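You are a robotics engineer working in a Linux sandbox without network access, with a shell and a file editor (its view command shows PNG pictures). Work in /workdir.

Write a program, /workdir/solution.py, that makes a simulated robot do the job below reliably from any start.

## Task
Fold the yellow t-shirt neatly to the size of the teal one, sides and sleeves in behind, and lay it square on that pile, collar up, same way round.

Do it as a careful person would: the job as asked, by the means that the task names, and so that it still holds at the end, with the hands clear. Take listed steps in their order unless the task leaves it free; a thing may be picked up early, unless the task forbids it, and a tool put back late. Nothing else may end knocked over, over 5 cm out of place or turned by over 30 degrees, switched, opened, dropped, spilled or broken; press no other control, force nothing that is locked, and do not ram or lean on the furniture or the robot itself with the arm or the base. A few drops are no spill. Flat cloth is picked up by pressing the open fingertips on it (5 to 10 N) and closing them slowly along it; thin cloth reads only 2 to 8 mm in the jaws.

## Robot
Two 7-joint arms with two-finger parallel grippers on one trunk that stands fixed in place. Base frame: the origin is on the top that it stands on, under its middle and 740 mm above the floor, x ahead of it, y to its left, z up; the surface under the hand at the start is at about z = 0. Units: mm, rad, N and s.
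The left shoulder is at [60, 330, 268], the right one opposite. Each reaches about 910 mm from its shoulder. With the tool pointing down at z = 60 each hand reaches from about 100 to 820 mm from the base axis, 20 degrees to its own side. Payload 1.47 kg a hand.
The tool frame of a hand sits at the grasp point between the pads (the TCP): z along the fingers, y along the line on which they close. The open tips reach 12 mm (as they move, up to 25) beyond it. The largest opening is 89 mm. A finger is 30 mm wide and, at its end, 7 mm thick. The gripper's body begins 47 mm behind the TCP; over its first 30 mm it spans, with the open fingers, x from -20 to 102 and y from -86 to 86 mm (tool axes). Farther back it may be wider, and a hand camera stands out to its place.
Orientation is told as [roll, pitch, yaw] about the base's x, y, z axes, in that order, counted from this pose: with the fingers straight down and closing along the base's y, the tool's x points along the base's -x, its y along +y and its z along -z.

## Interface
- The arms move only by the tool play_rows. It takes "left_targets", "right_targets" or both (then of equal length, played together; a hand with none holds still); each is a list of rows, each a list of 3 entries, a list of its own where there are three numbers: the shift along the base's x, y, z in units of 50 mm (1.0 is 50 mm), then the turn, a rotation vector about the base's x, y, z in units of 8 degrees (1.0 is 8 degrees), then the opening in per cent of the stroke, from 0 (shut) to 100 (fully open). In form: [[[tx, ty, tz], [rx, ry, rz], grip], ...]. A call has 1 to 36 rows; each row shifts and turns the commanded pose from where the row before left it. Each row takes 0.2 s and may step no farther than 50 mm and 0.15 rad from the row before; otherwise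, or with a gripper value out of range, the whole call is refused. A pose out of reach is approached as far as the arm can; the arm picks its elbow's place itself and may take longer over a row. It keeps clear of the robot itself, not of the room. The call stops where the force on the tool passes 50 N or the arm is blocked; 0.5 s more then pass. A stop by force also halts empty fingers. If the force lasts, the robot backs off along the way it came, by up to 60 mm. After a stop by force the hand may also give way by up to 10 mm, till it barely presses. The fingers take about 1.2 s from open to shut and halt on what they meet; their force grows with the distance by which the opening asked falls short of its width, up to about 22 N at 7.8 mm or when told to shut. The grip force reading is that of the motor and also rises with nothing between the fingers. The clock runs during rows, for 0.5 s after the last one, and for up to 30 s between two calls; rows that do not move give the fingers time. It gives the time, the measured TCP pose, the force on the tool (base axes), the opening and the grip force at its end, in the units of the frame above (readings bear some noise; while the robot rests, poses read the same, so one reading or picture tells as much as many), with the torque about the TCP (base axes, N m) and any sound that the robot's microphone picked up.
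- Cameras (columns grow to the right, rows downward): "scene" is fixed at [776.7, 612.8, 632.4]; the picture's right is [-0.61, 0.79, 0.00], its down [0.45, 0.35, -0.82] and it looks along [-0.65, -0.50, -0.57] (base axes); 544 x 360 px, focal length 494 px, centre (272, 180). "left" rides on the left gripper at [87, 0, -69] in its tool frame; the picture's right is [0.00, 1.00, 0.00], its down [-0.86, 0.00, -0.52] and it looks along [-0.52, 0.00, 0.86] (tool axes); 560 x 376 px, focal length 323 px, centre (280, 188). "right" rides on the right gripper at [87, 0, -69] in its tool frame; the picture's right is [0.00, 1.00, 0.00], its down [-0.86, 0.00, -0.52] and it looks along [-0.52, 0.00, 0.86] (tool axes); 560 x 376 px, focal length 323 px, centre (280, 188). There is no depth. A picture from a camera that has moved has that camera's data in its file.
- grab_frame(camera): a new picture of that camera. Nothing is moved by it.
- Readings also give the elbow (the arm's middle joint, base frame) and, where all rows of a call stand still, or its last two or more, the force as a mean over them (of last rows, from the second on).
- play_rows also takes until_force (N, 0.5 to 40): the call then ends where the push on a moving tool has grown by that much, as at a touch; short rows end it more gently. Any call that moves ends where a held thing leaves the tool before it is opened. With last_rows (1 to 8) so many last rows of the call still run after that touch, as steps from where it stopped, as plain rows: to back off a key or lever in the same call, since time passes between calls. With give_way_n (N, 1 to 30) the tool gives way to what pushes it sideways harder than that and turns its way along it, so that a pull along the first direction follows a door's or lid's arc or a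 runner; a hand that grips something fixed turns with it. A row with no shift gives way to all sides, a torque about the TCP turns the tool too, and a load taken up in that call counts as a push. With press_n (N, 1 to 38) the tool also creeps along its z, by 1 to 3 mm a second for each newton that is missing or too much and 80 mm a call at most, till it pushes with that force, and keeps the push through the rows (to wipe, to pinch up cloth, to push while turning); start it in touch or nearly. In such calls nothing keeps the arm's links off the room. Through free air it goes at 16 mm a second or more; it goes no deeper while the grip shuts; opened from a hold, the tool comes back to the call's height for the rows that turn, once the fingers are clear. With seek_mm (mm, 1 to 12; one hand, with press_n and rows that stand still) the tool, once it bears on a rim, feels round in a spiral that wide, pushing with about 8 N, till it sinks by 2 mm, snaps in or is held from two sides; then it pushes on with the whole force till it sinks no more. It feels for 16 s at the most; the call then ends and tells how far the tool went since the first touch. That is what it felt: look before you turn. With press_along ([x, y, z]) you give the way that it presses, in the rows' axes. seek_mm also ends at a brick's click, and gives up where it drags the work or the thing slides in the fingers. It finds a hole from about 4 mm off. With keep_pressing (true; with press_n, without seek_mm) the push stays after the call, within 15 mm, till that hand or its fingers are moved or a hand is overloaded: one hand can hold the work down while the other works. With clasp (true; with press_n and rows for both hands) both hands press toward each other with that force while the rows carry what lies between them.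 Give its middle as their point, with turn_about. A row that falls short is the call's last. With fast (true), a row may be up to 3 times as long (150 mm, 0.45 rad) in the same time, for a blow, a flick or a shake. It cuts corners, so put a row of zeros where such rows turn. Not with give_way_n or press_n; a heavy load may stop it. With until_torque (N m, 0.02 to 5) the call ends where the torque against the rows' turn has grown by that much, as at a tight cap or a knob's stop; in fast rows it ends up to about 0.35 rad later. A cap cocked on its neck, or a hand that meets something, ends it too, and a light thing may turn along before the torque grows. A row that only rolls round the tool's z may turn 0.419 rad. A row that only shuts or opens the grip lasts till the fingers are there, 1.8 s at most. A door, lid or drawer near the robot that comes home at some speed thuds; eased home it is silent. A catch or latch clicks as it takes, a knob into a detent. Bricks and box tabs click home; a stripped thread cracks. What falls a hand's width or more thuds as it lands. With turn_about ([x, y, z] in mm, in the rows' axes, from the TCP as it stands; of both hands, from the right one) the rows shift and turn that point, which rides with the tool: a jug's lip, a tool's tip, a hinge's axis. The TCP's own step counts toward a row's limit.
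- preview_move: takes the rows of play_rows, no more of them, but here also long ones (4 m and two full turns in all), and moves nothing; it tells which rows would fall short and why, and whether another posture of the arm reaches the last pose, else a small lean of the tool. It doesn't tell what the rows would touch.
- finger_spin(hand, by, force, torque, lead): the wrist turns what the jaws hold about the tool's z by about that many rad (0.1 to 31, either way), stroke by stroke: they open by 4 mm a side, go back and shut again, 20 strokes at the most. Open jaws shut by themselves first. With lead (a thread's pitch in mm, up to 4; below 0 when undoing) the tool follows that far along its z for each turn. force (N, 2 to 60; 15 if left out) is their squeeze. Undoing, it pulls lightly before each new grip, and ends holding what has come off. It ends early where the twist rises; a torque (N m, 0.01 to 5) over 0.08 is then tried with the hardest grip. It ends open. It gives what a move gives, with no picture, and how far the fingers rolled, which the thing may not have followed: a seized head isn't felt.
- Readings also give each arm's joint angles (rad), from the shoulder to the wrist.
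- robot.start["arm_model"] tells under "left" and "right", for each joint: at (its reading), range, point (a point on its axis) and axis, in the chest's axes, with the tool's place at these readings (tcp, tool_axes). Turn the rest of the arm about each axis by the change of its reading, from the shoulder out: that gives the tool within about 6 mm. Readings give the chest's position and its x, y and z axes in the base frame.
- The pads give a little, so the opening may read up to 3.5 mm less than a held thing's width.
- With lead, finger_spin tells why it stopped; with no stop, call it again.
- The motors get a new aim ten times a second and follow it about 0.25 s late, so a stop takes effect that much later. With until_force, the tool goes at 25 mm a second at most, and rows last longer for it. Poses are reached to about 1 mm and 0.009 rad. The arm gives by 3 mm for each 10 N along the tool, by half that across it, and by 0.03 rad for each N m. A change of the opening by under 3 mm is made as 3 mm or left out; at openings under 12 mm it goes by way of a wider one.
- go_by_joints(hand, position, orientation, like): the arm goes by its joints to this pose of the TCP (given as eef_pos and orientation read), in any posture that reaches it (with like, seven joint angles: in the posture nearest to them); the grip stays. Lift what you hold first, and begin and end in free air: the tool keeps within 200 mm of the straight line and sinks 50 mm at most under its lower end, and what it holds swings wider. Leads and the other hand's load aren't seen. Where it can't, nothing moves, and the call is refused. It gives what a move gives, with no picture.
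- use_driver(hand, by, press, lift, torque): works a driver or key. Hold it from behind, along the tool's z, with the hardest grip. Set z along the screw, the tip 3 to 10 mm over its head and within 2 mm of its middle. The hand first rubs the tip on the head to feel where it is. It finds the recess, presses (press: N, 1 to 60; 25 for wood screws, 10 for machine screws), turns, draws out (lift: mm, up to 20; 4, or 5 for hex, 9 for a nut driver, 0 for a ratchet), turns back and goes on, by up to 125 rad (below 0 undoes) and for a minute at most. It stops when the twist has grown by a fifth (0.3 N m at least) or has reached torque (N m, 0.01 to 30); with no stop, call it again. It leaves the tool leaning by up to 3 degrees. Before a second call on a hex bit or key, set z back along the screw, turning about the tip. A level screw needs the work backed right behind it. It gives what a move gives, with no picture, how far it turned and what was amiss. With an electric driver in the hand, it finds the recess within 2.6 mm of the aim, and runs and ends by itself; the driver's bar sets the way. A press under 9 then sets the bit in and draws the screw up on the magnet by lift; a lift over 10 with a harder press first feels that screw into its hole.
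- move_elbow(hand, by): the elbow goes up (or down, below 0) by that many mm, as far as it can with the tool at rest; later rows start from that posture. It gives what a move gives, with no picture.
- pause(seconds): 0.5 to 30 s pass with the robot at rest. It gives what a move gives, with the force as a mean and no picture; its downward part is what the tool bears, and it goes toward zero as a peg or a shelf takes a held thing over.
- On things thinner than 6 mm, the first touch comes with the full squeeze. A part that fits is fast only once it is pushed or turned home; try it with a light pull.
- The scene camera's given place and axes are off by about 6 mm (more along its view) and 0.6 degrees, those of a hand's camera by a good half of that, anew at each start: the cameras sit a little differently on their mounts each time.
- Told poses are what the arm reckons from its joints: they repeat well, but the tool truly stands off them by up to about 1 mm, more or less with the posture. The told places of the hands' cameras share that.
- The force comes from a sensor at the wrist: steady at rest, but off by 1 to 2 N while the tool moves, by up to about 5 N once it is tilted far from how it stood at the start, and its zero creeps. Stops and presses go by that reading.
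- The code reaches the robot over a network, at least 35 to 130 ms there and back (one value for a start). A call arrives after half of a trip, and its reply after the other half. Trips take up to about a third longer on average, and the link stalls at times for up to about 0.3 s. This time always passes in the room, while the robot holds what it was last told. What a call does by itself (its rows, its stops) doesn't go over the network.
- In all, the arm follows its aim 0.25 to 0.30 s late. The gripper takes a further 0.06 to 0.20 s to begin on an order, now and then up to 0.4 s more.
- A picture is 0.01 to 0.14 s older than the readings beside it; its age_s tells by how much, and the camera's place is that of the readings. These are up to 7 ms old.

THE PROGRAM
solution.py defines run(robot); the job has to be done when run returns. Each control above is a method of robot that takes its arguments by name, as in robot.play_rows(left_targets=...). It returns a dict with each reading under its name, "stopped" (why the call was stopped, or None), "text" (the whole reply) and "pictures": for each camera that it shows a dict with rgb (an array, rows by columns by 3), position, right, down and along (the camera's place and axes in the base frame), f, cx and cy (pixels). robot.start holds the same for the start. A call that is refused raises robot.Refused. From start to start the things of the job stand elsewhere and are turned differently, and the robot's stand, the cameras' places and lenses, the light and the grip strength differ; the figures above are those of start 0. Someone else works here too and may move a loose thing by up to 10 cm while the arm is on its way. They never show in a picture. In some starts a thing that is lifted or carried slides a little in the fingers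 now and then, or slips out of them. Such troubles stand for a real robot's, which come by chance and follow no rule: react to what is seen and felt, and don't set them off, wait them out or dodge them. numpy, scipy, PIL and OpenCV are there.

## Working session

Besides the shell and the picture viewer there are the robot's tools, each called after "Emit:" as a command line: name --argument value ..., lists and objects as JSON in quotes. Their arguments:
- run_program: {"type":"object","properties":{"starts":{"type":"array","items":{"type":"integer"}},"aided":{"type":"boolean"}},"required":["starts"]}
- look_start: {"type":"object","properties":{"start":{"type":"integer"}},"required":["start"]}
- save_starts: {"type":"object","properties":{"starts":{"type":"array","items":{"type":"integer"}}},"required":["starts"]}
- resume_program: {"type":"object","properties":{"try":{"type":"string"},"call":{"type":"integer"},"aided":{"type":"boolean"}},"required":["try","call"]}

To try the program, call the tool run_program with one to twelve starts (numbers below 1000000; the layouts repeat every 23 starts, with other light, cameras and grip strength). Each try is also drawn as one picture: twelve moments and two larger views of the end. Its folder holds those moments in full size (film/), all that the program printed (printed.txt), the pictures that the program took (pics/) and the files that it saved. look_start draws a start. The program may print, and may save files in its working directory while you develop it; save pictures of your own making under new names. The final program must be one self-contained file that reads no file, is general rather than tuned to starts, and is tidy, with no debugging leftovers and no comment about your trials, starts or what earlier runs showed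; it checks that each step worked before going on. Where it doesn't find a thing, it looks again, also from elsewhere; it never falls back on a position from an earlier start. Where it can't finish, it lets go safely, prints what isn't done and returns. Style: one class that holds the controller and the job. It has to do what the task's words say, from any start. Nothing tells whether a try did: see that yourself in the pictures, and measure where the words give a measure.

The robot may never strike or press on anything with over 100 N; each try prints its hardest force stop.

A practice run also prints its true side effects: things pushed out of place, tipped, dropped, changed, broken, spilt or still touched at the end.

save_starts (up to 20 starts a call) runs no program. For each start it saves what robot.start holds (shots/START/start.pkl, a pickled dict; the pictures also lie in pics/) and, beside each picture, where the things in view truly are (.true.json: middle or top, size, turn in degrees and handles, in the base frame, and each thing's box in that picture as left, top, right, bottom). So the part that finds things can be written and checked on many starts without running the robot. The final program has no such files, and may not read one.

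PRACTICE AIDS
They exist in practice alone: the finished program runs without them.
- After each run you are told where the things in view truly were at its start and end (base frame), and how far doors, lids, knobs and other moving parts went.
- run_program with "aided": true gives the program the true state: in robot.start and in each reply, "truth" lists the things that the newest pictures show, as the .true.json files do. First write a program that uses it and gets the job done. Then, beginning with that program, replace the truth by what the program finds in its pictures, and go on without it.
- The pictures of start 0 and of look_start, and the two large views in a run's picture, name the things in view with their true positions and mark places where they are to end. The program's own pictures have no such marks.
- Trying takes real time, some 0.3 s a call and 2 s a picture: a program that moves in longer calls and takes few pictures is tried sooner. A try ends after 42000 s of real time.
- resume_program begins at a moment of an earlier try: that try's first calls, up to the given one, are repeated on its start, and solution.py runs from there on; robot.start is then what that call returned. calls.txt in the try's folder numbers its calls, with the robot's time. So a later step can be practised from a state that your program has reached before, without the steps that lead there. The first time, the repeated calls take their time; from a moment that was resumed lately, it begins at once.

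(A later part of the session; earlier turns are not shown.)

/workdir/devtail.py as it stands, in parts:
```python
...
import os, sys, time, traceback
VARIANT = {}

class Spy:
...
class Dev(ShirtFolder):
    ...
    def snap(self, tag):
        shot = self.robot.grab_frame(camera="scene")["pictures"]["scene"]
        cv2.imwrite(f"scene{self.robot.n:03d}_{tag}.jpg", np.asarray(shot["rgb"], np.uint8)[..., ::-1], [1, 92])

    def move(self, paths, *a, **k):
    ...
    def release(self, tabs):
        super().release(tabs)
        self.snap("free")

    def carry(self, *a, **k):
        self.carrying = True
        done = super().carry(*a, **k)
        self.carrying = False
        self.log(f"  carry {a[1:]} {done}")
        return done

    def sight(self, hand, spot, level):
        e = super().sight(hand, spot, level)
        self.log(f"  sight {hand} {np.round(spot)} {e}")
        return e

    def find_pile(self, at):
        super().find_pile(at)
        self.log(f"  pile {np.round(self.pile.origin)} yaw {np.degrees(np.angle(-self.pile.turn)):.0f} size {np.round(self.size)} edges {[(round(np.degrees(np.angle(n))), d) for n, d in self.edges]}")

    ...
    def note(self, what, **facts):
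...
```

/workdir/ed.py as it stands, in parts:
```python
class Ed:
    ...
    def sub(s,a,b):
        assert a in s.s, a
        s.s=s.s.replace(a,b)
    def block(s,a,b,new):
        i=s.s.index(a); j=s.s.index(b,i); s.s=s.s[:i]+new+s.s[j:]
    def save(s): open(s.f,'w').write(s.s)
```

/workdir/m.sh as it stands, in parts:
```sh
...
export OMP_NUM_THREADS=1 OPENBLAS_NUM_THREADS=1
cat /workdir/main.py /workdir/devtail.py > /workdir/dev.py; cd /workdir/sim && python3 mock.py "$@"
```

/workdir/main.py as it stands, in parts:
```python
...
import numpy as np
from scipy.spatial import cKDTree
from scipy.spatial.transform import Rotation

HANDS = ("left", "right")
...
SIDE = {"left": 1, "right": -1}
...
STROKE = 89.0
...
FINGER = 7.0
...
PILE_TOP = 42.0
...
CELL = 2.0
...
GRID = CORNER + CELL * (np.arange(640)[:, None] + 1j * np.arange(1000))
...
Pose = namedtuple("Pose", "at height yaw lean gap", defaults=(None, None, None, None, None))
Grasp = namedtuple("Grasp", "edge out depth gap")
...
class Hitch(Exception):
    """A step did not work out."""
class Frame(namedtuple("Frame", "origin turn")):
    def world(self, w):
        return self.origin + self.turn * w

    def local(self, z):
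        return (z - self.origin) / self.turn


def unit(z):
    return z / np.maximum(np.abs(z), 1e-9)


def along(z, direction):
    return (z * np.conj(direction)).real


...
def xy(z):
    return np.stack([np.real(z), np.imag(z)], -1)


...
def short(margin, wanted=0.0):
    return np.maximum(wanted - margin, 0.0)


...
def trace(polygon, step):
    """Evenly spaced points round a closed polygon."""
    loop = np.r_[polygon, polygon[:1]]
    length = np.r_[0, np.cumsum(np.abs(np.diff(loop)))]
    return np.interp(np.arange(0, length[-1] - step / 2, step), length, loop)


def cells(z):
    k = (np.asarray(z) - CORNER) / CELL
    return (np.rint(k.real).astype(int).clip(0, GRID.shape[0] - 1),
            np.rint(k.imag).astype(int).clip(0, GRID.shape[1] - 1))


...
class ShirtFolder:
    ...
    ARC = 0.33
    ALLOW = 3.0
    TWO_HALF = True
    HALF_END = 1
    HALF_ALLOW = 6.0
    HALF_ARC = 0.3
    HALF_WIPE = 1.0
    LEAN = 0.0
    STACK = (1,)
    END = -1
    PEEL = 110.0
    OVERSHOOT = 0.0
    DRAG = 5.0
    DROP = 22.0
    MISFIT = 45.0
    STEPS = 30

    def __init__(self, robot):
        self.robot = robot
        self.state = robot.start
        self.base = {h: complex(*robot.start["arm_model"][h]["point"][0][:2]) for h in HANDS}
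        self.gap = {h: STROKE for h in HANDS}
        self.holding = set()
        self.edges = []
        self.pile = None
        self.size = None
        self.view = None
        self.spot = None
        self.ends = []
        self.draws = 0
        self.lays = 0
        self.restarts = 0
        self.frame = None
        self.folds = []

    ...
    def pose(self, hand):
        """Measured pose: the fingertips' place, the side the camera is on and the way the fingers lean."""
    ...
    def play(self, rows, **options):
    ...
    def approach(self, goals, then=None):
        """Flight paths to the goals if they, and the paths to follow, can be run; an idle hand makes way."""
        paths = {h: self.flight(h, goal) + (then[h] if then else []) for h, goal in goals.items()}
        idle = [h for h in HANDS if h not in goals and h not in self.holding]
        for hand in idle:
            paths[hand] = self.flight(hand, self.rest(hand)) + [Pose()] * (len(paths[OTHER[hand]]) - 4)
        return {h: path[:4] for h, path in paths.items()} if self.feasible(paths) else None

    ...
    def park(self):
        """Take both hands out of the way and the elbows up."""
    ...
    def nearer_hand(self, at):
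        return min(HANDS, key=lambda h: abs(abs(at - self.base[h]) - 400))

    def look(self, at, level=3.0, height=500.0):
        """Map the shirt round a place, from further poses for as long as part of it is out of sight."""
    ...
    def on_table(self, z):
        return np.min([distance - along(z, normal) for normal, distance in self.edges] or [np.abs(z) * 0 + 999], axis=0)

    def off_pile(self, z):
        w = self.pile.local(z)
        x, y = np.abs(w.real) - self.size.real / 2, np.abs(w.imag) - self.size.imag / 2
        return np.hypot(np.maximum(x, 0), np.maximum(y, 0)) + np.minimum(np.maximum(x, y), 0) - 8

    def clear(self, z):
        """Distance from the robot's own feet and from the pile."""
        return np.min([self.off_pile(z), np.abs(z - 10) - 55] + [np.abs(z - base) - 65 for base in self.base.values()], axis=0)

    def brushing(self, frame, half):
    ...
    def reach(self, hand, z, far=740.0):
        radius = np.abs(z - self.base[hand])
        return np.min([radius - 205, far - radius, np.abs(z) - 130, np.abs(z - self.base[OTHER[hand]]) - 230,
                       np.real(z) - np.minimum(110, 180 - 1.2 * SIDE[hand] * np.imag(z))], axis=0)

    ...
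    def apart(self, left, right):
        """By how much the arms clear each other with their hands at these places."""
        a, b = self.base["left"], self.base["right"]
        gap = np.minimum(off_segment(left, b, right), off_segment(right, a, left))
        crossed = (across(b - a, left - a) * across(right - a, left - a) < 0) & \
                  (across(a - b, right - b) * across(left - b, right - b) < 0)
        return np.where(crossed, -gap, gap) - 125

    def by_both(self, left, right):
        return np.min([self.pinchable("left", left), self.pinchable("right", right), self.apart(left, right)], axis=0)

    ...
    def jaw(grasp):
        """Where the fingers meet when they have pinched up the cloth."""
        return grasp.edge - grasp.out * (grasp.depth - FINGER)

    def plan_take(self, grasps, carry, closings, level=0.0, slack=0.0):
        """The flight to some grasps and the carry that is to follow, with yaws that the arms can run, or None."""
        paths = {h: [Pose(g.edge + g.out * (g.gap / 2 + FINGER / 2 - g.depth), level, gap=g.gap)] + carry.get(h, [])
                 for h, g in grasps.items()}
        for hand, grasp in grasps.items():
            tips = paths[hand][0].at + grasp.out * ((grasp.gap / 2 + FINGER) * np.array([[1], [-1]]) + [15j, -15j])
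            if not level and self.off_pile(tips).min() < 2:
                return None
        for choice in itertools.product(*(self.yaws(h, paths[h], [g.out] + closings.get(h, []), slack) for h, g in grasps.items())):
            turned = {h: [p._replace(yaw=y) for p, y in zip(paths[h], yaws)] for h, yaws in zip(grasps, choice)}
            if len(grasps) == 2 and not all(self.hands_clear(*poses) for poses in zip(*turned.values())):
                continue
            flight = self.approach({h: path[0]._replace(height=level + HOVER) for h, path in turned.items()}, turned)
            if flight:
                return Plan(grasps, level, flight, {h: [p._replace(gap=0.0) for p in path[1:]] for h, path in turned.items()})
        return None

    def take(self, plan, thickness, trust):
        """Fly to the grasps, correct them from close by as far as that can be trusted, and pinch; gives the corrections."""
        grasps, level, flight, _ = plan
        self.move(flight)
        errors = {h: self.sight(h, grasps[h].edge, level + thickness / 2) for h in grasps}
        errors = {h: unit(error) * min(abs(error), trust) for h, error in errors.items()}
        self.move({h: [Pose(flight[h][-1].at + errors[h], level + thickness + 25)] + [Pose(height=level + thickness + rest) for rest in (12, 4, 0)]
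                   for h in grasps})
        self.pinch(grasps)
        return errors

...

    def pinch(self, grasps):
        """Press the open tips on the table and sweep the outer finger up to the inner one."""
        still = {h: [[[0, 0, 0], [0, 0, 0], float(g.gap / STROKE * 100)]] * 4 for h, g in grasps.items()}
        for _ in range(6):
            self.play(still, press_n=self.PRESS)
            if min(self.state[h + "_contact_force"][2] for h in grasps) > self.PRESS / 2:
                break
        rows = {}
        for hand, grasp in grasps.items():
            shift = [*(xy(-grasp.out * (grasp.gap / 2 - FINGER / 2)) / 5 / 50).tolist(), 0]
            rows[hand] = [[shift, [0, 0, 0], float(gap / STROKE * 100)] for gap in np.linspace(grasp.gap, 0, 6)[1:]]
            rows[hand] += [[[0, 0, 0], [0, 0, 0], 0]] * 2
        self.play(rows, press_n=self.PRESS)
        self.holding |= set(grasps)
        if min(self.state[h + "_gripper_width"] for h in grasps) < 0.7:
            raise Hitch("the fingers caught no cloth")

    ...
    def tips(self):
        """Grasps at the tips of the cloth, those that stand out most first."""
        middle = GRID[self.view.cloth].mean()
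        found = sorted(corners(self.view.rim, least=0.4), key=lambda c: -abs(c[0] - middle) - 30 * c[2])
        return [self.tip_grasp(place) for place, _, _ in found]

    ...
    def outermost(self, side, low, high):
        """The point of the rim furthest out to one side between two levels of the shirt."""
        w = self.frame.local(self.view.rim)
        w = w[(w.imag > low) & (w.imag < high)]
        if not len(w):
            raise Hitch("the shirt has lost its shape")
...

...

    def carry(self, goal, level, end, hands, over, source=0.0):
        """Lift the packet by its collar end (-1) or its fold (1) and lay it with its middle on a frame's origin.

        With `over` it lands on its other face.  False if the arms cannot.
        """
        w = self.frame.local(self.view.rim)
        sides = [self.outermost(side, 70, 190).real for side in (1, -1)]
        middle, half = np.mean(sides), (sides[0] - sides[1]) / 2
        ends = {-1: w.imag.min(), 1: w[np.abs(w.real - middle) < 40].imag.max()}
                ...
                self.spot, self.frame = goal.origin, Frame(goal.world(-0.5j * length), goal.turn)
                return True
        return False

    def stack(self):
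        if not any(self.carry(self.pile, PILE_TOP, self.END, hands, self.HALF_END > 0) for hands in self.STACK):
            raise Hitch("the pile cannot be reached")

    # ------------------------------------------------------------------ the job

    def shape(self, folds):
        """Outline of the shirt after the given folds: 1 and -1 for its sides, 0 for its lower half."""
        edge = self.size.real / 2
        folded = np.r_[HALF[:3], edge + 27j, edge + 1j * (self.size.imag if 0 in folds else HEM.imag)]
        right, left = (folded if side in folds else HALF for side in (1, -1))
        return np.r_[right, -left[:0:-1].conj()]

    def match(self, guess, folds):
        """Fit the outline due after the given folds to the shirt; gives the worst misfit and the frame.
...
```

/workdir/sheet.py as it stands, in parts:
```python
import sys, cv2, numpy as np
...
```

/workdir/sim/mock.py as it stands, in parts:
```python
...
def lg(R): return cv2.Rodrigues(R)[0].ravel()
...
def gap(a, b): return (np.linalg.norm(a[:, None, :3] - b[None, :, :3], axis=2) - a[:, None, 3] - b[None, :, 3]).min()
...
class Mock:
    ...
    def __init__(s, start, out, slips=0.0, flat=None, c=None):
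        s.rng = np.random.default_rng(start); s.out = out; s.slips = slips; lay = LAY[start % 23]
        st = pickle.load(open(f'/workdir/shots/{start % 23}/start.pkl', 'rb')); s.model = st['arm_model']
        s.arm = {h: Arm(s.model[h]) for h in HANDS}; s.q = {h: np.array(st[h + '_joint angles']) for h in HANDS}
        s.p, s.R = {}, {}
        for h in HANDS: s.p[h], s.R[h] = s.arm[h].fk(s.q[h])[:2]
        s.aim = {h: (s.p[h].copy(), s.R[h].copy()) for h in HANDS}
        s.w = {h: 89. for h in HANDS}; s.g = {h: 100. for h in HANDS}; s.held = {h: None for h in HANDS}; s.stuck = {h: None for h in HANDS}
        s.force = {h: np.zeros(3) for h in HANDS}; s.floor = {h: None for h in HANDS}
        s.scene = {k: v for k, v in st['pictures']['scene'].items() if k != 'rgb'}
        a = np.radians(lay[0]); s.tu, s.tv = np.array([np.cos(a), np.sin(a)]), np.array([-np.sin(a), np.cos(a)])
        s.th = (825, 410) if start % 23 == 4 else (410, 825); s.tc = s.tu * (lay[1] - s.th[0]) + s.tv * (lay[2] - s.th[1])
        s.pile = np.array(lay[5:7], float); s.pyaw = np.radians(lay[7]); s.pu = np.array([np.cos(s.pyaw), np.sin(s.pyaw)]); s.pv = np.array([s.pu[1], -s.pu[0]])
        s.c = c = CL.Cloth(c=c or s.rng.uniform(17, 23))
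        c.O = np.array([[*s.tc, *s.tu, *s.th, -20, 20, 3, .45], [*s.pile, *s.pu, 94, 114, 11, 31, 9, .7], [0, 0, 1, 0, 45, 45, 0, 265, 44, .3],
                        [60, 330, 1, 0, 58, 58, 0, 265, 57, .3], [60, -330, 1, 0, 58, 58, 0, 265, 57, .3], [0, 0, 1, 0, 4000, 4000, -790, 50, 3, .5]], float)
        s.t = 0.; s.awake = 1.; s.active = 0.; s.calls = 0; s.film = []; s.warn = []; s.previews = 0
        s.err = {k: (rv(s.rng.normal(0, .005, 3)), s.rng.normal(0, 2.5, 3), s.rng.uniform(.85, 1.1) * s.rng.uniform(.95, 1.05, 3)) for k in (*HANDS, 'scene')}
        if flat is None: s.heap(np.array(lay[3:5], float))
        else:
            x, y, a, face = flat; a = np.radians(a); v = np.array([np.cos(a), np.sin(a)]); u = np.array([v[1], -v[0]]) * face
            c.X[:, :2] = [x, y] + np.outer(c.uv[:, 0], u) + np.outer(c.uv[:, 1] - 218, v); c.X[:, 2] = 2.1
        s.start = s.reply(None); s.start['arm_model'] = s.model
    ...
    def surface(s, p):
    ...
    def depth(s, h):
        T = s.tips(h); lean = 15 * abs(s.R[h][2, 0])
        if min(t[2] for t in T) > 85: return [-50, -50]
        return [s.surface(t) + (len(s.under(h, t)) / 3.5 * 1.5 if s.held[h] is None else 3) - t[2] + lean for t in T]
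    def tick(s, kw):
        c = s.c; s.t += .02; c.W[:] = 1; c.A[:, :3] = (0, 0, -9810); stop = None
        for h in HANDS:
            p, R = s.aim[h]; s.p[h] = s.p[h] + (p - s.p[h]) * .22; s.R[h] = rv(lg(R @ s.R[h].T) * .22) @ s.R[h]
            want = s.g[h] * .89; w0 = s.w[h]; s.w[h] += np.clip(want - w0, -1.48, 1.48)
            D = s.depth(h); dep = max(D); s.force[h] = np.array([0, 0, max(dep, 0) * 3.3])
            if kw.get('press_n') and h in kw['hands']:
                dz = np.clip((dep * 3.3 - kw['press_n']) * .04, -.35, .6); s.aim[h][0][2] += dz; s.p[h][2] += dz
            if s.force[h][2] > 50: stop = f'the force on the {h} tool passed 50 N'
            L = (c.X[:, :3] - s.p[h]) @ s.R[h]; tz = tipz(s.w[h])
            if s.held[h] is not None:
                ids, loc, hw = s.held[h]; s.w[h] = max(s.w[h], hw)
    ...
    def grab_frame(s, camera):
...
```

```bash
cd /workdir
cp main.py main_010.py; cat ed.py; sed -n 225,245p runs/010_start21/calls.txt | cut -c1-160; sed -n 260,330p sim/mock.py; cat t_room.py
```

```text
class Ed:
    def __init__(s, f='/workdir/main.py'): s.f=f; s.s=open(f).read()
    def sub(s,a,b):
        assert a in s.s, a
        s.s=s.s.replace(a,b)
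    def block(s,a,b,new):
        i=s.s.index(a); j=s.s.index(b,i); s.s=s.s[:i]+new+s.s[j:]
    def save(s): open(s.f,'w').write(s.s)
225 343.0 s grab_frame
226 345.3 s play_rows
227 346.7 s play_rows
228 348.7 s play_rows
229 353.0 s play_rows
230 353.0 s grab_frame
231 354.6 s play_rows
232 356.9 s play_rows
233 356.9 s grab_frame
234 357.0 s preview_move
235 361.6 s play_rows
236 361.6 s grab_frame
237 361.8 s preview_move
238 365.2 s play_rows
239 365.3 s grab_frame
240 365.4 s preview_move
241 370.0 s play_rows
242 371.5 s move_elbow
243 372.7 s move_elbow
244 372.9 s preview_move
245 377.9 s play_rows
    def verdict(s):
        c = s.c; d = c.X[:, :2] - s.pile; u, v = d @ s.pu, d @ s.pv; k = c.at(0, 10); sun = c.at(0, 140)
        near = np.linalg.norm(c.X[:, :2] - c.X[sun, :2], axis=1) < 10
        cam = dict(position=np.r_[s.pile, 5000.], right=np.r_[s.pu, 0], down=np.r_[s.pv, 0], along=np.array([0, 0, -1.]), f=4950., cx=200, cy=200)
        Z, m, col = CL.shade(c, cam, (400, 400)); red = int(((col[:, 0] > 2 * col[:, 1])).sum())
        e = np.array([u.min() + 94, u.max() - 94, v.min() + 114, v.max() - 114])
        ok = abs(e).max() < 25 and abs(e[1] - e[0]) < 25 and abs(e[3] - e[2]) < 25 and red > 1200 and abs(u[k]) < 25 and v[k] < -75 and m.sum() > .82 * np.ptp(u) * np.ptp(v)
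        return bool(ok), dict(edges=e.round().tolist(), neck=[round(u[k]), round(v[k] + 114)], top=round(c.X[:, 2].max()), red=red, fill=round(float(m.sum() / np.ptp(u) / np.ptp(v)), 2))
def run(start, src='/workdir/dev.py', film=True, env={}, **kw):
    out = f'/tmp/mock/start{start}'; os.makedirs(out, exist_ok=True); os.chdir(out); os.system('rm -f *.png *.txt *.npz *.jpg')
    t0 = time.time(); m = Mock(start, out if film else None, **kw); g = dict(__name__='solution')
    import contextlib, traceback
    with open('printed.txt', 'w') as f, contextlib.redirect_stdout(f):
        try:
            exec(compile(open(src).read(), src, 'exec'), g); g.update(env); g['run'](m)
        except BaseException: traceback.print_exc(file=f); m.warn.append('CRASH ' + traceback.format_exc()[-400:])
    m.snap(); F = m.film
    for i in range(0, len(F), 49):
        G = F[i:i + 49]; G += [F[0] * 0] * (-len(G) % 7)
        cv2.imwrite(f'film{i // 49}.png', np.vstack([np.hstack(G[j:j + 7]) for j in range(0, len(G), 7)])[..., ::-1])
    ok, v = m.verdict(); last = open('printed.txt').read().strip().split('\n')[-1][:90]
    return f'{start} L{start % 23} {"OK  " if ok else "FAIL"} t={m.t:.0f} act={m.active:.0f} prev={m.previews} wall={time.time() - t0:.0f} {v} | {last} | {m.warn[:3]}'
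def _one(a): return run(a[0], **a[1])
if __name__ == '__main__':
    from multiprocessing import Pool
    cv2.setNumThreads(1); kw = eval('dict(' + (sys.argv[2] if len(sys.argv) > 2 else '') + ')')
    with Pool(2) as p:
        for line in p.imap_unordered(_one, [(s, kw) for s in eval(sys.argv[1])]): print(line, flush=True)
import pickle, numpy as np, cv2, sys, time
sys.path.insert(0,'sim')
import re
LAY=eval(re.search(r'LAY = (\[.*?\])\n',open('sim/mock.py').read(),re.S)[1])
exec(open('main.py').read())
def job(L):
    class R: start = pickle.load(open(f'shots/{L}/start.pkl','rb'))
    j=ShirtFolder(R()); l=LAY[L]; n=np.exp(1j*np.radians(l[0])); th=(1650,820) if L==4 else (820,1650)
    j.edges=[(n,l[1]),(1j*n,l[2]),(-n,th[0]-l[1]),(-1j*n,th[1]-l[2])]
    j.pile=Frame(complex(*l[5:7]),-np.exp(1j*np.radians(l[7]))); j.size=189+229j
    return j
if __name__=='__main__':
  ims=[]
  for L in eval(sys.argv[1]):
    j=job(L); t=time.time()
    G={'left':Grasp(400+100j,1j,34,50),'right':Grasp(400-200j,-1j,34,50)}
    d=j.plan_lay(G,450,DIAGONAL_DRAPE,j.triangle_cost)[0]; s=j.plan_lay(G,440,SLEEVE_DRAPE,j.hem_cost)[0]
    fc=lambda lay: j.folding_cost(Frame(lay.world(1j*HEM_DRAPE[-1].imag),lay.turn))
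    h=[j.plan_lay(G,282,HEM_DRAPE,fc,[k])[0] for k in (1,-1)]
    print(L,*(f'{p.cost:.0f}/{j.brushing(p.frame,p.drape):.0f}' for p in [d,s]+h),f'{time.time()-t:.1f}s')
    im=np.where(j.on_table(GRID)[...,None]>0,np.uint8([200,170,120]),np.uint8([60,60,60])); im[j.clear(GRID)<0]=(0,120,120)
    im=np.ascontiguousarray(im)
    def poly(z,c): r,k=cells(z); cv2.polylines(im,[np.c_[k,r].astype(np.int32)],True,c,3)
    for p,c in ((d,(0,0,255)),(s,(255,255,255))): poly(p.frame.world(np.r_[p.drape,-p.drape[::-1].conj()]),c)
    for p,c in zip(h,((255,255,0),(255,0,0))): poly(p.frame.world(PATTERN-422j),c)
    for hh in HANDS: poly(j.lanes(hh)[0],(255,0,255))
    im=im[40:560,150:850].copy(); cv2.putText(im,f'{L} '+' '.join(f'{p.cost:.0f}' for p in [d,s]+h),(5,45),0,1.6,(0,0,0),4); ims.append(im)
  import viz; viz.sheet(ims,6,'/tmp/s.png',(330,245))
```

```bash
cd /workdir && python3 sheet.py 3 520 runs/010_start21/note08.png runs/010_start21/note09.png runs/010_start21/scene233_free.jpg runs/010_start21/scene230_held.jpg runs/010_start21/note11.png runs/010_start21/scene275_held.jpg; grep -n "truth" runs/010_start21/log.txt | sed -n 6,10p
```

```text
107:  truth {'centre': [356.0, -35.0, 5.0], 'corners': [[247.0, 169.0, 9.0], [188.0, -198.0, 18.0], [546.0, -204.0, 11.0], [596.0, 102.0, 4.0]], 'top_z': 31.0, 'own_corners': [[596.0, 102.0, 4.0], [540.0, -207.0, 2.0], [232.0, -174.0, 1.0], [282.0, 143.0, 1.0]], 'lies_open': 0.89, 'neck': [163.0, -14.0, 2.0]}
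123:  truth {'centre': [357.0, -20.0, 6.0], 'corners': [[247.0, 166.0, 10.0], [153.0, -97.0, 9.0], [563.0, -159.0, 13.0], [597.0, 95.0, 4.0]], 'top_z': 33.0, 'own_corners': [[597.0, 95.0, 4.0], [553.0, -113.0, 15.0], [240.0, -87.0, 18.0], [283.0, 142.0, 1.0]], 'lies_open': 0.73, 'neck': [163.0, -17.0, 2.0]}
138:  truth {'centre': [356.0, -41.0, 8.0], 'corners': [[185.0, 70.0, 3.0], [155.0, -94.0, 8.0], [564.0, -156.0, 13.0], [592.0, 33.0, 10.0]], 'top_z': 33.0, 'own_corners': [[588.0, -24.0, 12.0], [554.0, -110.0, 15.0], [241.0, -85.0, 18.0], [244.0, 19.0, 20.0]], 'lies_open': 0.56, 'neck': [164.0, -14.0, 2.0]}
153:  truth {'centre': [274.0, -30.0, 13.0], 'corners': [[184.0, 71.0, 21.0], [159.0, -104.0, 9.0], [361.0, -129.0, 26.0], [379.0, 52.0, 13.0]], 'top_z': 38.0, 'own_corners': [[174.0, 29.0, 13.0], [185.0, -65.0, 13.0], [237.0, -84.0, 18.0], [229.0, 18.0, 13.0]], 'lies_open': 0.28, 'neck': [163.0, -15.0, 2.0]}
161:  truth {'centre': [272.0, -31.0, 12.0], 'corners': [[178.0, 69.0, 20.0], [158.0, -105.0, 10.0], [361.0, -129.0, 27.0], [378.0, 52.0, 14.0]], 'top_z': 37.0, 'own_corners': [[169.0, 27.0, 12.0], [183.0, -67.0, 9.0], [235.0, -84.0, 18.0], [227.0, 16.0, 13.0]], 'lies_open': 0.28, 'neck': [163.0, -18.0, 2.0]}
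```

View /tmp/s.png

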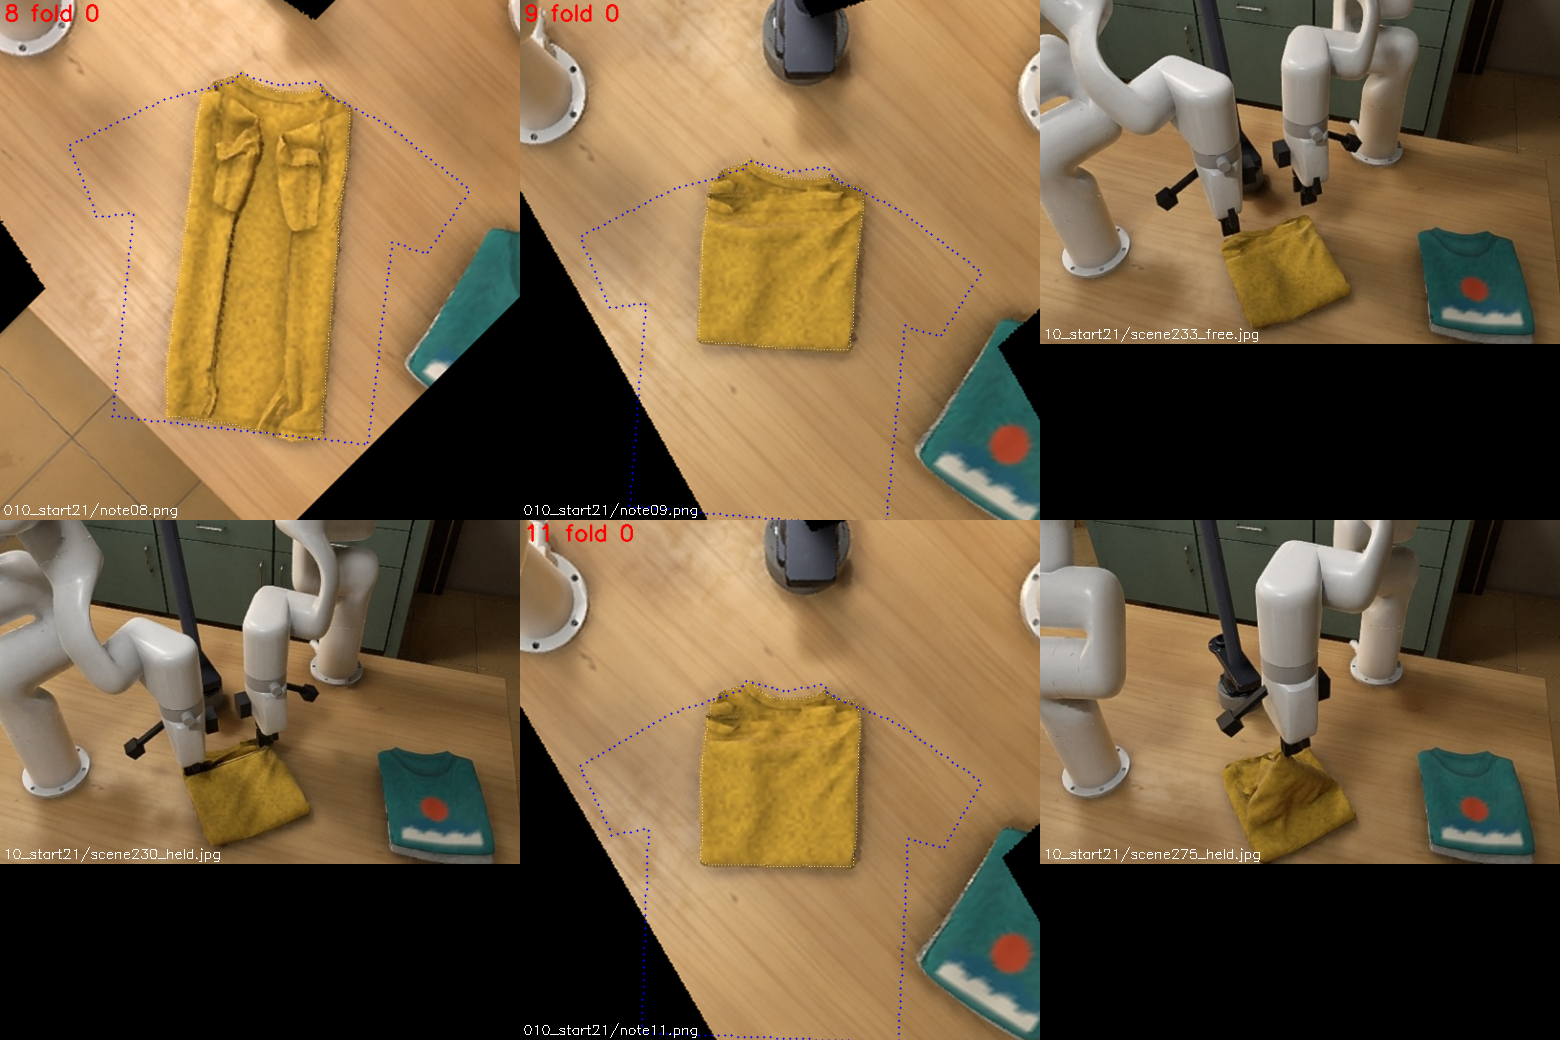

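```bash
cd /workdir && grep "drag" runs/011_start0/log.txt runs/011_start18/log.txt | grep "n=10\|n=4" | cut -c1-150; python3 - <<'E'
from ed import Ed
e=Ed()
e.sub("from scipy.spatial import cKDTree\n","from scipy.ndimage import distance_transform_edt, uniform_filter1d\nfrom scipy.sparse import coo_matrix\nfrom scipy.sparse.csgraph import dijkstra\nfrom scipy.spatial import cKDTree\n")
e.sub('''        self.pile = None
''','''        self.pile = None
        self.home = None
        self.stacked = False
''')
e.sub('''    def clear(self, z):
        """Distance from the robot's own feet and from the pile."""
        return np.min([self.off_pile(z), np.abs(z - 10) - 55] + [np.abs(z - base) - 65 for base in self.base.values()], axis=0)
''','''    def off_feet(self, z):
        return np.min([np.abs(z - 10) - 55] + [np.abs(z - base) - 65 for base in self.base.values()], axis=0)

    def clear(self, z):
        return np.minimum(self.off_pile(z), self.off_feet(z))
''')
e.sub('''    def pinch(self, grasps):
        """Press the open tips on the table and sweep the outer finger up to the inner one."""
        still = {h: [[[0, 0, 0], [0, 0, 0], float(g.gap / STROKE * 100)]] * 4 for h, g in grasps.items()}
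        for _ in range(6):
            self.play(still, press_n=self.PRESS)
            if min(self.state[h + "_contact_force"][2] for h in grasps) > self.PRESS / 2:
                break
        rows = {}
        for hand, grasp in grasps.items():
            shift = [*(xy(-grasp.out * (grasp.gap / 2 - FINGER / 2)) / 5 / 50).tolist(), 0]
''','''    def press(self, hands, force):
        """Lower the fingertips until they bear on what is under them."""
        for _ in range(6):
            self.play({h: [[[0, 0, 0], [0, 0, 0], float(self.gap[h] / STROKE * 100)]] * 4 for h in hands}, press_n=force)
            if min(self.state[h + "_contact_force"][2] for h in hands) > force / 2:
                return
        raise Hitch("the fingers found nothing to press on")

    def pinch(self, grasps):
        """Press the open tips on the table and sweep the outer finger up to the inner one."""
        self.press(grasps, self.PRESS)
        rows = {}
        for hand, grasp in grasps.items():
            sweep = grasp.gap / 2 - FINGER / 2
            shift = [*(xy(-grasp.out * sweep * self.SWEEP) / 5 / 50).tolist(), -sweep * short(along(self.pose(hand).lean, grasp.out), 0) / 5 / 50]
''')
e.sub('''    def plan_take(self, grasps, carry, closings, level=0.0, slack=0.0):''','''    def plan_take(self, grasps, carry, closings, level=0.0, slack=0.0, tilt=0.0):''')
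e.sub('''level, gap=g.gap)] + carry''','''level, lean=-g.out * tilt if tilt else None, gap=g.gap)] + carry''')
e.sub('''        self.move({h: [Pose(flight[h][-1].at + errors[h], level + thickness + 25)] + [Pose(height=level + thickness + rest) for rest in (12, 4, 0)]
                   for h in grasps})
''','''        self.move({h: [flight[h][-1]._replace(at=flight[h][-1].at + errors[h], height=level + thickness + rest) for rest in (25, 12, 4, 0)]
                   for h in grasps})
''')
e.block("    def carry(self, goal","    # ------------------------------------------------------------------ the job",'''    # ------------------------------------------------------------------ stacking

    def pile_room(self):
        """Map of how far each place is from what the sliding pile must not run into or off."""
        room = np.minimum(self.on_table(GRID) + 30, self.off_feet(GRID))
        for back in self.edges[0][0] * 1j ** np.arange(4):
            if back.real < -0.3:
                room = np.minimum(room, max(along(base, back) for base in self.base.values()) + 90 - along(GRID, back))
        if not self.stacked:
            room = np.minimum(room, CELL * (distance_transform_edt(~self.view.cloth) - distance_transform_edt(self.view.cloth)))
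        return room

    def plan_slide(self, hand, cost_of):
        """The frames of the pile on the cheapest way to wherever it is of most use."""
        x, y, k = np.meshgrid(np.arange(-46, 47), np.arange(-46, 47), np.arange(24), indexing="ij")
        origins, turns = self.pile.origin + 20 * (x + 1j * y), self.pile.turn * np.exp(1j * np.pi * k / 12)
        keep = (self.reach(hand, origins, 800) > 0) | (np.abs(origins - self.pile.origin) < 50)
        frames, index = Frame(origins[keep], turns[keep]), np.where(keep, np.cumsum(keep).reshape(keep.shape) - 1, -1)
        room, rim = self.pile_room(), trace(np.array([self.size, -self.size.conjugate(), -self.size, self.size.conjugate()]) / 2, 26.0)
        margin = np.min([room[cells(frames.world(w))] for w in rim], axis=0)
        toll = 1 + 0.2 * short(margin, 22) + 4 * short(margin, 4) + 0.2 * short(self.reach(hand, frames.origin, 720), 15)
        links = []
        for step in ((1, 0, 0), (0, 1, 0), (1, 1, 0), (1, -1, 0), (0, 0, 1)):
            a, b = index[keep], np.roll(index, step, (0, 1, 2))[keep]
            a, b = a[b >= 0], b[b >= 0]
            links.append(((toll[a] + toll[b]) * np.linalg.norm(np.multiply(step, (1, 1, 1.5))), a, b))
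        effort, a, b = map(np.concatenate, zip(*links))
        effort, previous = dijkstra(coo_matrix((effort, (a, b)), (len(toll),) * 2), False, index[46, 46, 0], True)
        way = [np.argmin(0.25 * effort + toll + cost_of(frames))]
        while previous[way[0]] >= 0:
            way.insert(0, previous[way[0]])
        return Frame(frames.origin[way], frames.turn[way])

    def slide(self, cost_of, top, goal=None):
        """Press on the pile and slide it to where it costs least, or exactly to a goal there."""
        hand = self.nearer_hand(self.home.origin)
        origins, turns = self.plan_slide(hand, cost_of)
        if goal:
            origins, turns = np.r_[origins, goal.origin], np.r_[turns, goal.turn]
        if len(origins) < 2:
            return
        origins, angles = (uniform_filter1d(np.pad(z, 2, "edge"), 5, mode="nearest") for z in (origins, np.unwrap(np.angle(turns))))
        turns, outs = np.exp(1j * angles), origins - self.base[hand]
        far = np.abs(outs).argmax()
        places = origins - turns / turns[far] * unit(outs[far]) * np.clip(abs(outs[far]) - 690, 0, 35)
        twists = angles - np.unwrap(np.angle(places - self.base[hand]))
        yaws = np.angle(places - self.base[hand]) + twists - (twists.max() + twists.min()) / 2
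        path = [Pose(at, top - 12, yaw, 0j, STROKE) for at, yaw in zip(places, yaws)]
        flight = self.approach({hand: path[0]._replace(height=top + 45)}, {hand: path[::3] + path[-1:]})
        if flight is None:
            raise Hitch("the pile cannot be slid")
        self.move(flight)
        self.move({hand: [Pose(height=top - 8, lean=0j)]}, step=25.0)
        self.press([hand], self.SLIDE_PRESS)
        self.pile = Frame(origins[-1], turns[-1])
        self.move({hand: [p._replace(height=None) for p in path[2::2] + path[-1:]]}, step=30.0, dwell=1, press_n=self.SLIDE_PRESS)
        self.move({hand: [Pose(height=top + 50)]})

    def parking_cost(self, pile):
        """How much a pile would be in the way of spreading the shirt."""
        zone = (np.arange(120, 701, 58)[:, None] + 1j * np.arange(-360, 361, 60)).ravel()
        zone = zone[(self.on_table(zone) > 0) & (np.abs(zone - 250) < 470)]
        return sum(0.2 * short(np.abs(z - pile.origin), 210) for z in zone)

    def packet_grasps(self):
        """The grasps at the two corners of one end of the folded shirt, and the length that hangs from them."""
        frame, end, (depth, gap) = self.frame, self.END, self.PACKET_GRASP
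        w = frame.local(self.view.rim)
        sides = np.array([self.outermost(side, 70, 190).real for side in (1, -1)])
        places = sides - self.INSET * np.array([1, -1])
        edges = [(end * w[np.abs(w.real - u) < 12].imag).max() for u in places]
        inset = min(edges) - depth
        grasps = [Grasp(frame.world(u + 1j * end * edge), end * 1j * frame.turn, edge - inset, gap - depth + edge - inset)
                  for u, edge in zip(places, edges)]
        ends = w.imag.min(), w[np.abs(w.real - sides.mean()) < 40].imag.max()
        return grasps, inset + FINGER - end * ends[end < 0], ends[1] - ends[0]

    def landing(self, pile, grasps, hang, length):
        """The way the hands go as they lay the folded shirt on a pile, and where each of them starts and ends."""
        way, line = self.END * 1j * pile.turn, (self.jaw(grasps[0]) - self.jaw(grasps[1])) * -pile.turn / self.frame.turn
        ends = [pile.origin + way * (hang - length / 2 + self.OVERSHOOT) + side * line / 2 for side in (1, -1)]
        return way, [end - way * (hang + self.DRAG) for end in ends], ends

    def stacking_cost(self, pile):
        """How badly a pile would lie for taking the folded shirt."""
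        grasps, hang, length = self.packet_grasps()
        now, swing = [self.jaw(g) for g in grasps], np.angle(-pile.turn / self.frame.turn)
        _, starts, ends = self.landing(pile, grasps, hang, length)
        order = 1 if self.by_both(*now) > self.by_both(*now[::-1]) else -1
        cost = 25 * np.abs(swing) + 100 * short(self.SWING - np.abs(swing)) + 0.02 * np.abs(np.mean(starts, axis=0) - np.mean(now))
        for (left, right), far in ((starts[::order], 690), (ends[::order], 730)):
            cost += 2 * (short(self.reach("left", left, far), 10) + short(self.reach("right", right, far), 10)) + 2 * short(self.apart(left, right), 5)
            cost += sum(200 * short(2.85 - np.abs(np.angle(SIDE[h] * (left - right) / (z - self.base[h])))) for h, z in zip(HANDS, (left, right)))
        return cost + sum(3 * short(np.abs(g.edge + 25 * g.out - pile.origin), 170) for g in grasps)

    def plan_stack(self):
        """A plan to lift the folded shirt by two corners and lay it on the pile the other way up, or None."""
        pair, hang, length = self.packet_grasps()
        way, starts, ends = self.landing(self.pile, pair, hang, length)
        out, now, top = pair[0].out, [self.jaw(g) for g in pair], PILE_TOP + hang
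        for order in sorted((1, -1), key=lambda order: -self.by_both(*now[::order])):
            paths, closings, peeled = {}, {}, np.array(now) - out * self.PEEL
            middle, line = peeled.mean(), (now[0] - now[1]) / 2
            for hand, k in zip(HANDS, (0, 1)[::order]):
                turns = np.exp(1j * np.angle(way / -out) * np.array([0.5, 1]))
                aloft = [middle + (np.mean(starts) - middle) * share + (1 - 2 * k) * line * turn for share, turn in zip((0.5, 1), turns)]
                paths[hand] = [Pose(now[k] - out * 12, 60.0), Pose(peeled[k], hang - 10), Pose(aloft[0], top + 25), Pose(aloft[1], top + 25),
                               Pose(starts[k] + way * 8, top - 5), Pose(ends[k] - way * (30 + self.DRAG), PILE_TOP + self.DROP + 50),
                               Pose(ends[k] - way * 8, PILE_TOP + self.DROP + 12), Pose(ends[k], PILE_TOP + self.DROP)]
                if self.LEAN:
                    paths[hand][5:] = [p._replace(lean=-way * self.LEAN * s) for p, s in zip(paths[hand][5:], (0.7, 1, 1))]
                closings[hand] = [out, out, out * turns[0]] + [way] * 5
            plan = self.plan_take(dict(zip(HANDS, pair[::order])), paths, closings, tilt=self.TILT)
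            if plan:
                return plan
        return None

    def stack(self):
        """Bring the pile to where both hands reach it, if it is not there, and lay the folded shirt on it."""
        plan = self.stacking_cost(self.pile) < 60 and self.plan_stack()
        if not plan:
            self.slide(self.stacking_cost, PILE_TOP)
            self.find_pile(self.pile.origin)
            self.park()
            plan = self.plan_stack()
        if not plan:
            raise Hitch("the pile cannot be reached")
        self.take(plan, 22.0, self.PACKET_TRUST)
        self.move({h: path[:4] for h, path in plan.carry.items()}, step=35.0, dwell=3)
        self.move({h: path[4:] for h, path in plan.carry.items()}, step=25.0)
        self.stacked = True
        self.release({h: self.END * 1j * self.pile.turn * (g.depth + 10) * self.PACKET_WIPE for h, g in plan.grasps.items()})

    def home_cost(self, pile):
        return 10 * (np.abs(pile.origin - self.home.origin) + 100 * np.abs(pile.turn - self.home.turn))

''')
e.sub("    STACK = (1,)\n","    TILT = 0.0\n    SWEEP = 1.0\n    INSET = 24.0\n    SWING = 0.9\n    SLIDE_PRESS = 8.0\n    PACKET_TRUST = 5.0\n")
e.save()

e=Ed('/workdir/sim/mock.py')
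e.sub('''            T = s.tips(h)
            if dep > .3:
''','''            T = s.tips(h)
            if dep > .3 and want > 80 and kw.get('press_n') and all(s.surface(t) > 40 for t in T):
                if s.puck is not None:
                    p0, R0 = s.puck; a = lg(s.R[h] @ R0.T)[2] * .95; M = np.array([[np.cos(a), -np.sin(a)], [np.sin(a), np.cos(a)]]); p1 = p0[:2] + (s.p[h][:2] - p0[:2]) * .97
                    on = c.X[:, 2].mean() > 35 and np.linalg.norm(c.X[:, :2].mean(0) - s.pile) < 100
                    if on: c.X[:, :2] = (c.X[:, :2] - p0[:2]) @ M.T + p1
                    s.pile = M @ (s.pile - p0[:2]) + p1; s.pyaw += a; s.pu = M @ s.pu; s.pv = M @ s.pv; c.O[1, :4] = [*s.pile, *s.pu]
                    d = c.X[:, :2] - s.pile
                    if not on and ((abs(d @ s.pu) < 92) & (abs(d @ s.pv) < 112)).any() and 'bump' not in s.warn: s.warn.append('bump'); s.awake = 1.
                    if s.surface(s.pile + 400 * 0) > 0 and not (abs((s.pile - s.tc) @ s.tu) < s.th[0] - 50 and abs((s.pile - s.tc) @ s.tv) < s.th[1] - 50) and 'edge' not in s.warn: s.warn.append('edge')
                s.puck = (s.p[h].copy(), s.R[h].copy()); continue
            if h in kw.get('hands', []): s.puck = None
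            if dep > .3:
''')
e.sub("s.t = 0.; s.awake = 1.;","s.puck = None; s.home = (s.pile.copy(), s.pyaw); s.t = 0.; s.awake = 1.;")
e.sub("        return bool(ok), dict(","        off = [round(np.linalg.norm(s.pile - s.home[0])), round(np.degrees(np.angle(np.exp(1j * (s.pyaw - s.home[1])))))]\n        return bool(ok and off[0] < 50 and abs(off[1]) < 30), dict(off=off, ")
e.save()
E
cat > t012.py <<'E'


class Exp(Dev):
    CAP = 1e9
    BACK = True

    def __init__(self, robot):
        if "arm_model" not in robot.start:
            robot.start = dict(robot.start, arm_model={"left": {"point": [[60, 330]]}, "right": {"point": [[60, -330]]}})
        super().__init__(robot)

    def tell(self, tag):
        r = self.robot.grab_frame(camera=self.nearer_hand(self.pile.origin))
        for t in r.get("truth") or []:
            if "yellow" in t["name"]:
                L = lambda p: np.round(self.pile.local(complex(*p[:2])))
                self.log("TRUTH", tag, "corners", [L(p) for p in t["corners"]], "own", [(L(p), p[2]) for p in t["own_corners"]], "neck", L(t["neck"]), t["neck"][2], "top", t["top_z"], "open", t["lies_open"])
            else:
                self.log("TRUTH", tag, t["name"], t["centre"], t["yaw"], "believed", np.round(self.pile.origin), np.round(np.degrees(np.angle(-self.pile.turn))))

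    def check(self, tag):
        view = self.look(self.pile.origin, PILE_TOP + 10, 330.0)
        w = self.pile.local(view.rim)
        self.tell(tag)
        self.note("pile", low=xy(w).min(0) + xy(self.size) / 2, high=xy(w).max(0) - xy(self.size) / 2, frame=self.pile)
        self.snap(tag)

    def prepare(self):
        self.edges = [(np.exp(-0.25j * np.pi), 542.0), (np.exp(0.25j * np.pi), 670.0)]
        self.find_pile(464 + 260j)
        self.home = self.pile
        self.look(270 - 30j, 12.0)
        self.park()
        self.folds = [1, -1, 0]
        misfit, self.frame = self.match(Frame(153 - 20j, np.exp(np.radians(-95) * 1j)), self.folds)
        self.note("fold", misfit=misfit, frame=self.frame)

    def run(self):
        self.prepare()
        try:
            self.stack()
        except Hitch as h:
            self.log("HITCH", h)
            self.snap("hitch")
            return
        self.check("laid")
        if self.BACK:
            self.slide(self.home_cost, PILE_TOP + 28, self.home)
            self.check("home")


def run(robot):
    file = open("log.txt", "w")
    log = lambda *a: print(*a, file=file, flush=True)
    job = Exp(Spy(robot, log))
    job.log = log
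    for k, v in VARIANT.get("all", {}).items():
        setattr(job, k, v)
        log("variant", k, v)
    try:
        job.run()
    except Exception as e:
        log(traceback.format_exc())
        print("EXC", repr(e)[:100])
E
python3 - <<'E'
from ed import Ed
e=Ed('/workdir/devtail.py')
e.block("    def carry(self, *a, **k):","    def sight(",'''    def stack(self):
        self.carrying = True
        super().stack()
        self.carrying = False

    def plan_slide(self, hand, cost_of):
        way = super().plan_slide(hand, cost_of)
        self.log(f"  slide {hand} {len(way.origin)} to {np.round(way.origin[-1])} turn {np.degrees(np.angle(way.turn[-1] / way.turn[0])):.0f} cost {cost_of(Frame(way.origin[0], way.turn[0])):.0f} -> {cost_of(Frame(way.origin[-1], way.turn[-1])):.0f}")
        return way

''')
e.save()
E
cat > mk.py <<'E'
def make(V, tail=''):
    s=open('main.py').read()+open('devtail.py').read().replace("VARIANT = {}","VARIANT = "+repr(V))+(open(tail).read() if tail else '')
    compile(s,'solution.py','exec'); open('solution.py','w').write(s)
E
cat > /tmp/pk.py <<'E'
import sys; sys.path.insert(0,'/workdir/sim'); sys.path.insert(0,'/workdir')
import os; os.chdir('/workdir'); import mk, numpy as np
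mk.make({'all':eval(sys.argv[1])}, 't012.py'); os.system('cp solution.py /tmp/exp.py')
import mock
old=mock.Mock.__init__
def init(s,*a,**k):
    old(s,*a,**k); c=s.c; u,v=c.uv[:,0].copy(),c.uv[:,1].copy(); z=np.full(len(u),2.1)
    for sd,dz in ((1,4),(-1,8)):
        m=sd*u>97; u[m]=sd*2*97-u[m]; z[m]+=dz
    m=v>232; v[m]=464-v[m]; z[m]=22-z[m]+2
    w=153-20j+np.exp(np.radians(-95)*1j)*(u+1j*v); c.X[:,0],c.X[:,1],c.X[:,2]=w.real,w.imag,z
    for j in range(30): c.step()
mock.Mock.__init__=init
print(mock.run(21,src='/tmp/exp.py',flat=(300,0,0,-1)))
E
time python3 /tmp/pk.py "dict(END=1)"; cut -c1-200 /tmp/mock/start21/log.txt
```

```text
runs/011_start0/log.txt:  #47 [315|60.5] _run_code/drag n=4 L[212, 642, 48] F[-1, -3, 11] w89.2/0
runs/011_start0/log.txt:  #48 [326|61.9] _run_code/drag n=4 L[212, 642, 48] F[-1, -4, 14] w89.2/0
runs/011_start0/log.txt:  #49 [339|63.3] _run_code/drag n=4 L[212, 642, 47] F[-2, -4, 15] w89.2/0
runs/011_start0/log.txt:  #50 [360|65.9] _run_code/drag n=10 L[310, 644, 47] F[-8, -1, 16] w89.5/1
runs/011_start0/log.txt:  #60 [406|75.4] _run_code/drag n=4 L[305, 644, 50] F[0, -1, 3] w88.8/0
runs/011_start0/log.txt:  #61 [415|76.8] _run_code/drag n=4 L[305, 644, 49] F[0, -1, 6] w89.2/0
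runs/011_start0/log.txt:  #62 [425|78.2] _run_code/drag n=4 L[305, 644, 48] F[-1, -2, 9] w89.2/0
runs/011_start0/log.txt:  #63 [448|80.8] _run_code/drag n=10 L[257, 645, 49] F[2, -1, 9] w89.2/0
runs/011_start18/log.txt:  #47 [293|56.5] _run_code/drag n=4 L[503, 298, 50] F[-1, 0, 4] w88.8/0
runs/011_start18/log.txt:  #48 [307|57.9] _run_code/drag n=4 L[503, 298, 49] F[-3, 0, 7] w89.2/0
runs/011_start18/log.txt:  #49 [320|59.4] _run_code/drag n=4 L[503, 298, 49] F[-3, 0, 8] w89.2/0
runs/011_start18/log.txt:  #50 [345|62.0] _run_code/drag n=10 L[506, 376, 48] F[0, -3, 8] w89.2/1
runs/011_start18/log.txt:  #60 [387|70.2] _run_code/drag n=4 L[504, 377, 54] F[0, 0, 0] w88.8/0
runs/011_start18/log.txt:  #61 [399|71.6] _run_code/drag n=4 L[504, 377, 51] F[-1, 0, 3] w88.8/0
runs/011_start18/log.txt:  #62 [410|73.0] _run_code/drag n=4 L[504, 377, 51] F[-1, 0, 3] w88.8/0
runs/011_start18/log.txt:  #63 [437|75.6] _run_code/drag n=10 L[503, 316, 50] F[0, 1, 3] w89.2/1
21 L21 FAIL t=35 act=34 prev=6 wall=35 {'off': [45, -157], 'edges': [277.0, 306.0, 168.0, 137.0], 'neck': [286, 350], 'top': 51, 'red': 0, 'fill': 0.04} | EXC Refused('grip') | []
variant END 1
  #2 [5|6.8] find_pile/find_pile/fly n=31 L[416, 268, 352] F[0, 0, 0] w89.0/0 R[259, -567, 324] F[0, 0, 0] w89.0/0
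  pile (454+258j) yaw 56 size (199+243j) edges [(-45, 542.0), (45, 670.0)]
  #5 [8|9.5] prepare/look/fly n=10 L[245, 12, 522] F[0, 0, 0] w89.0/0 R[259, -568, 324] F[0, 0, 0] w89.0/0
  #8 [12|14.0] prepare/park n=19 L[259, 568, 324] F[0, 0, 0] w89.0/0
NOTE 1 fold misfit=71.94 at (97+3j) -17
  slide left 14 to (454+218j) turn -165 cost 1092 -> 9
  #12 [16|18.2] stack/stack/slide n=13 L[454, 258, 111] F[0, 0, 0] w89.0/0 R[259, -568, 324] F[0, 0, 0] w89.0/0
  #13 [17|19.3] stack/stack/slide n=3 L[454, 258, 58] F[0, 0, 0] w89.0/0
  #14 [18|20.6] stack/stack/slide/press n=4 L[454, 258, 52] F[0, 0, 8] w89.0/0
  #15 [25|26.3] stack/stack/slide n=26 L[454, 218, 52] F[0, 0, 8] w89.0/0
  #16 [26|27.2] stack/stack/slide n=2 L[454, 218, 116] F[0, 0, 0] w89.0/0
  #18 [29|31.0] find_pile/find_pile/fly n=16 L[407, 231, 352] F[0, 0, 0] w89.0/0 R[259, -567, 324] F[0, 0, 0] w89.0/0
  pile (447+213j) yaw -101 size (199+244j) edges [(-45, 542.0), (45, 670.0)]
  #21 [33|34.3] stack/stack/park n=13 L[259, 568, 324] F[0, 0, 0] w89.0/0
  #24 preview_move stack/stack/plan_stack/plan_take/approach/feasible REFUSED grip
  #25 play_rows stack/stack/take REFUSED grip
Traceback (most recent call last):
  File "/tmp/exp.py", line 1418, in run
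    job.run()
    ~~~~~~~^^
  File "/tmp/exp.py", line 1398, in run
    self.stack()
    ~~~~~~~~~~^^
  File "/tmp/exp.py", line 1295, in stack
    super().stack()
    ~~~~~~~~~~~~~^^
  File "/tmp/exp.py", line 1130, in stack
    self.take(plan, 22.0, self.PACKET_TRUST)
    ~~~~~~~~~^^^^^^^^^^^^^^^^^^^^^^^^^^^^^^^
  File "/tmp/exp.py", line 613, in take
    self.move(flight)
    ~~~~~~~~~^^^^^^^^
  File "/tmp/exp.py", line 1285, in move
    super().move({h: p[i:i + part] for h, p in paths.items()}, *a, **(k if i + part >= n else {**k, "dwell": 0}))
    ~~~~~~~~~~~~^^^^^^^^^^^^^^^^^^^^^^^^^^^^^^^^^^^^^^^^^^^^^^^^^^^^^^^^^^^^^^^^^^^^^^^^^^^^^^^^^^^^^^^^^^^^^^^^^
  File "/tmp/exp.py", line 294, in move
    self.play(self.rows(paths, step, 0.135, dwell), **options)
    ~~~~~~~~~^^^^^^^^^^^^^^^^^^^^^^^^^^^^^^^^^^^^^^^^^^^^^^^^^
  File "/tmp/exp.py", line 284, in play
    self.state = self.robot.play_rows(**{h + "_targets": r for h, r in part.items()}, **options)
                 ~~~~~~~~~~~~~~~~~~~~^^^^^^^^^^^^^^^^^^^^^^^^^^^^^^^^^^^^^^^^^^^^^^^^^^^^^^^^^^^
  File "/tmp/exp.py", line 1239, in call
    r = getattr(self.robot, name)(**kw)
  File "/workdir/sim/mock.py", line 193, in play_rows
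    rows = {h: v for h, v in zip(HANDS, (left_targets, right_targets)) if v is not None}; n = s.check(rows, kw); kw['hands'] = list(rows); stop = None
                                                                                              ~~~~~~~^^^^^^^^^^
  File "/workdir/sim/mock.py", line 168, in check
    if not 0 <= g <= 100 or not np.isfinite(d + w).all(): raise s.Refused('grip')
                                                          ^^^^^^^^^^^^^^^^^^^^^^^
mock.Mock.Refused: grip

real	0m35.790s
user	0m34.636s
sys	0m0.269s
```

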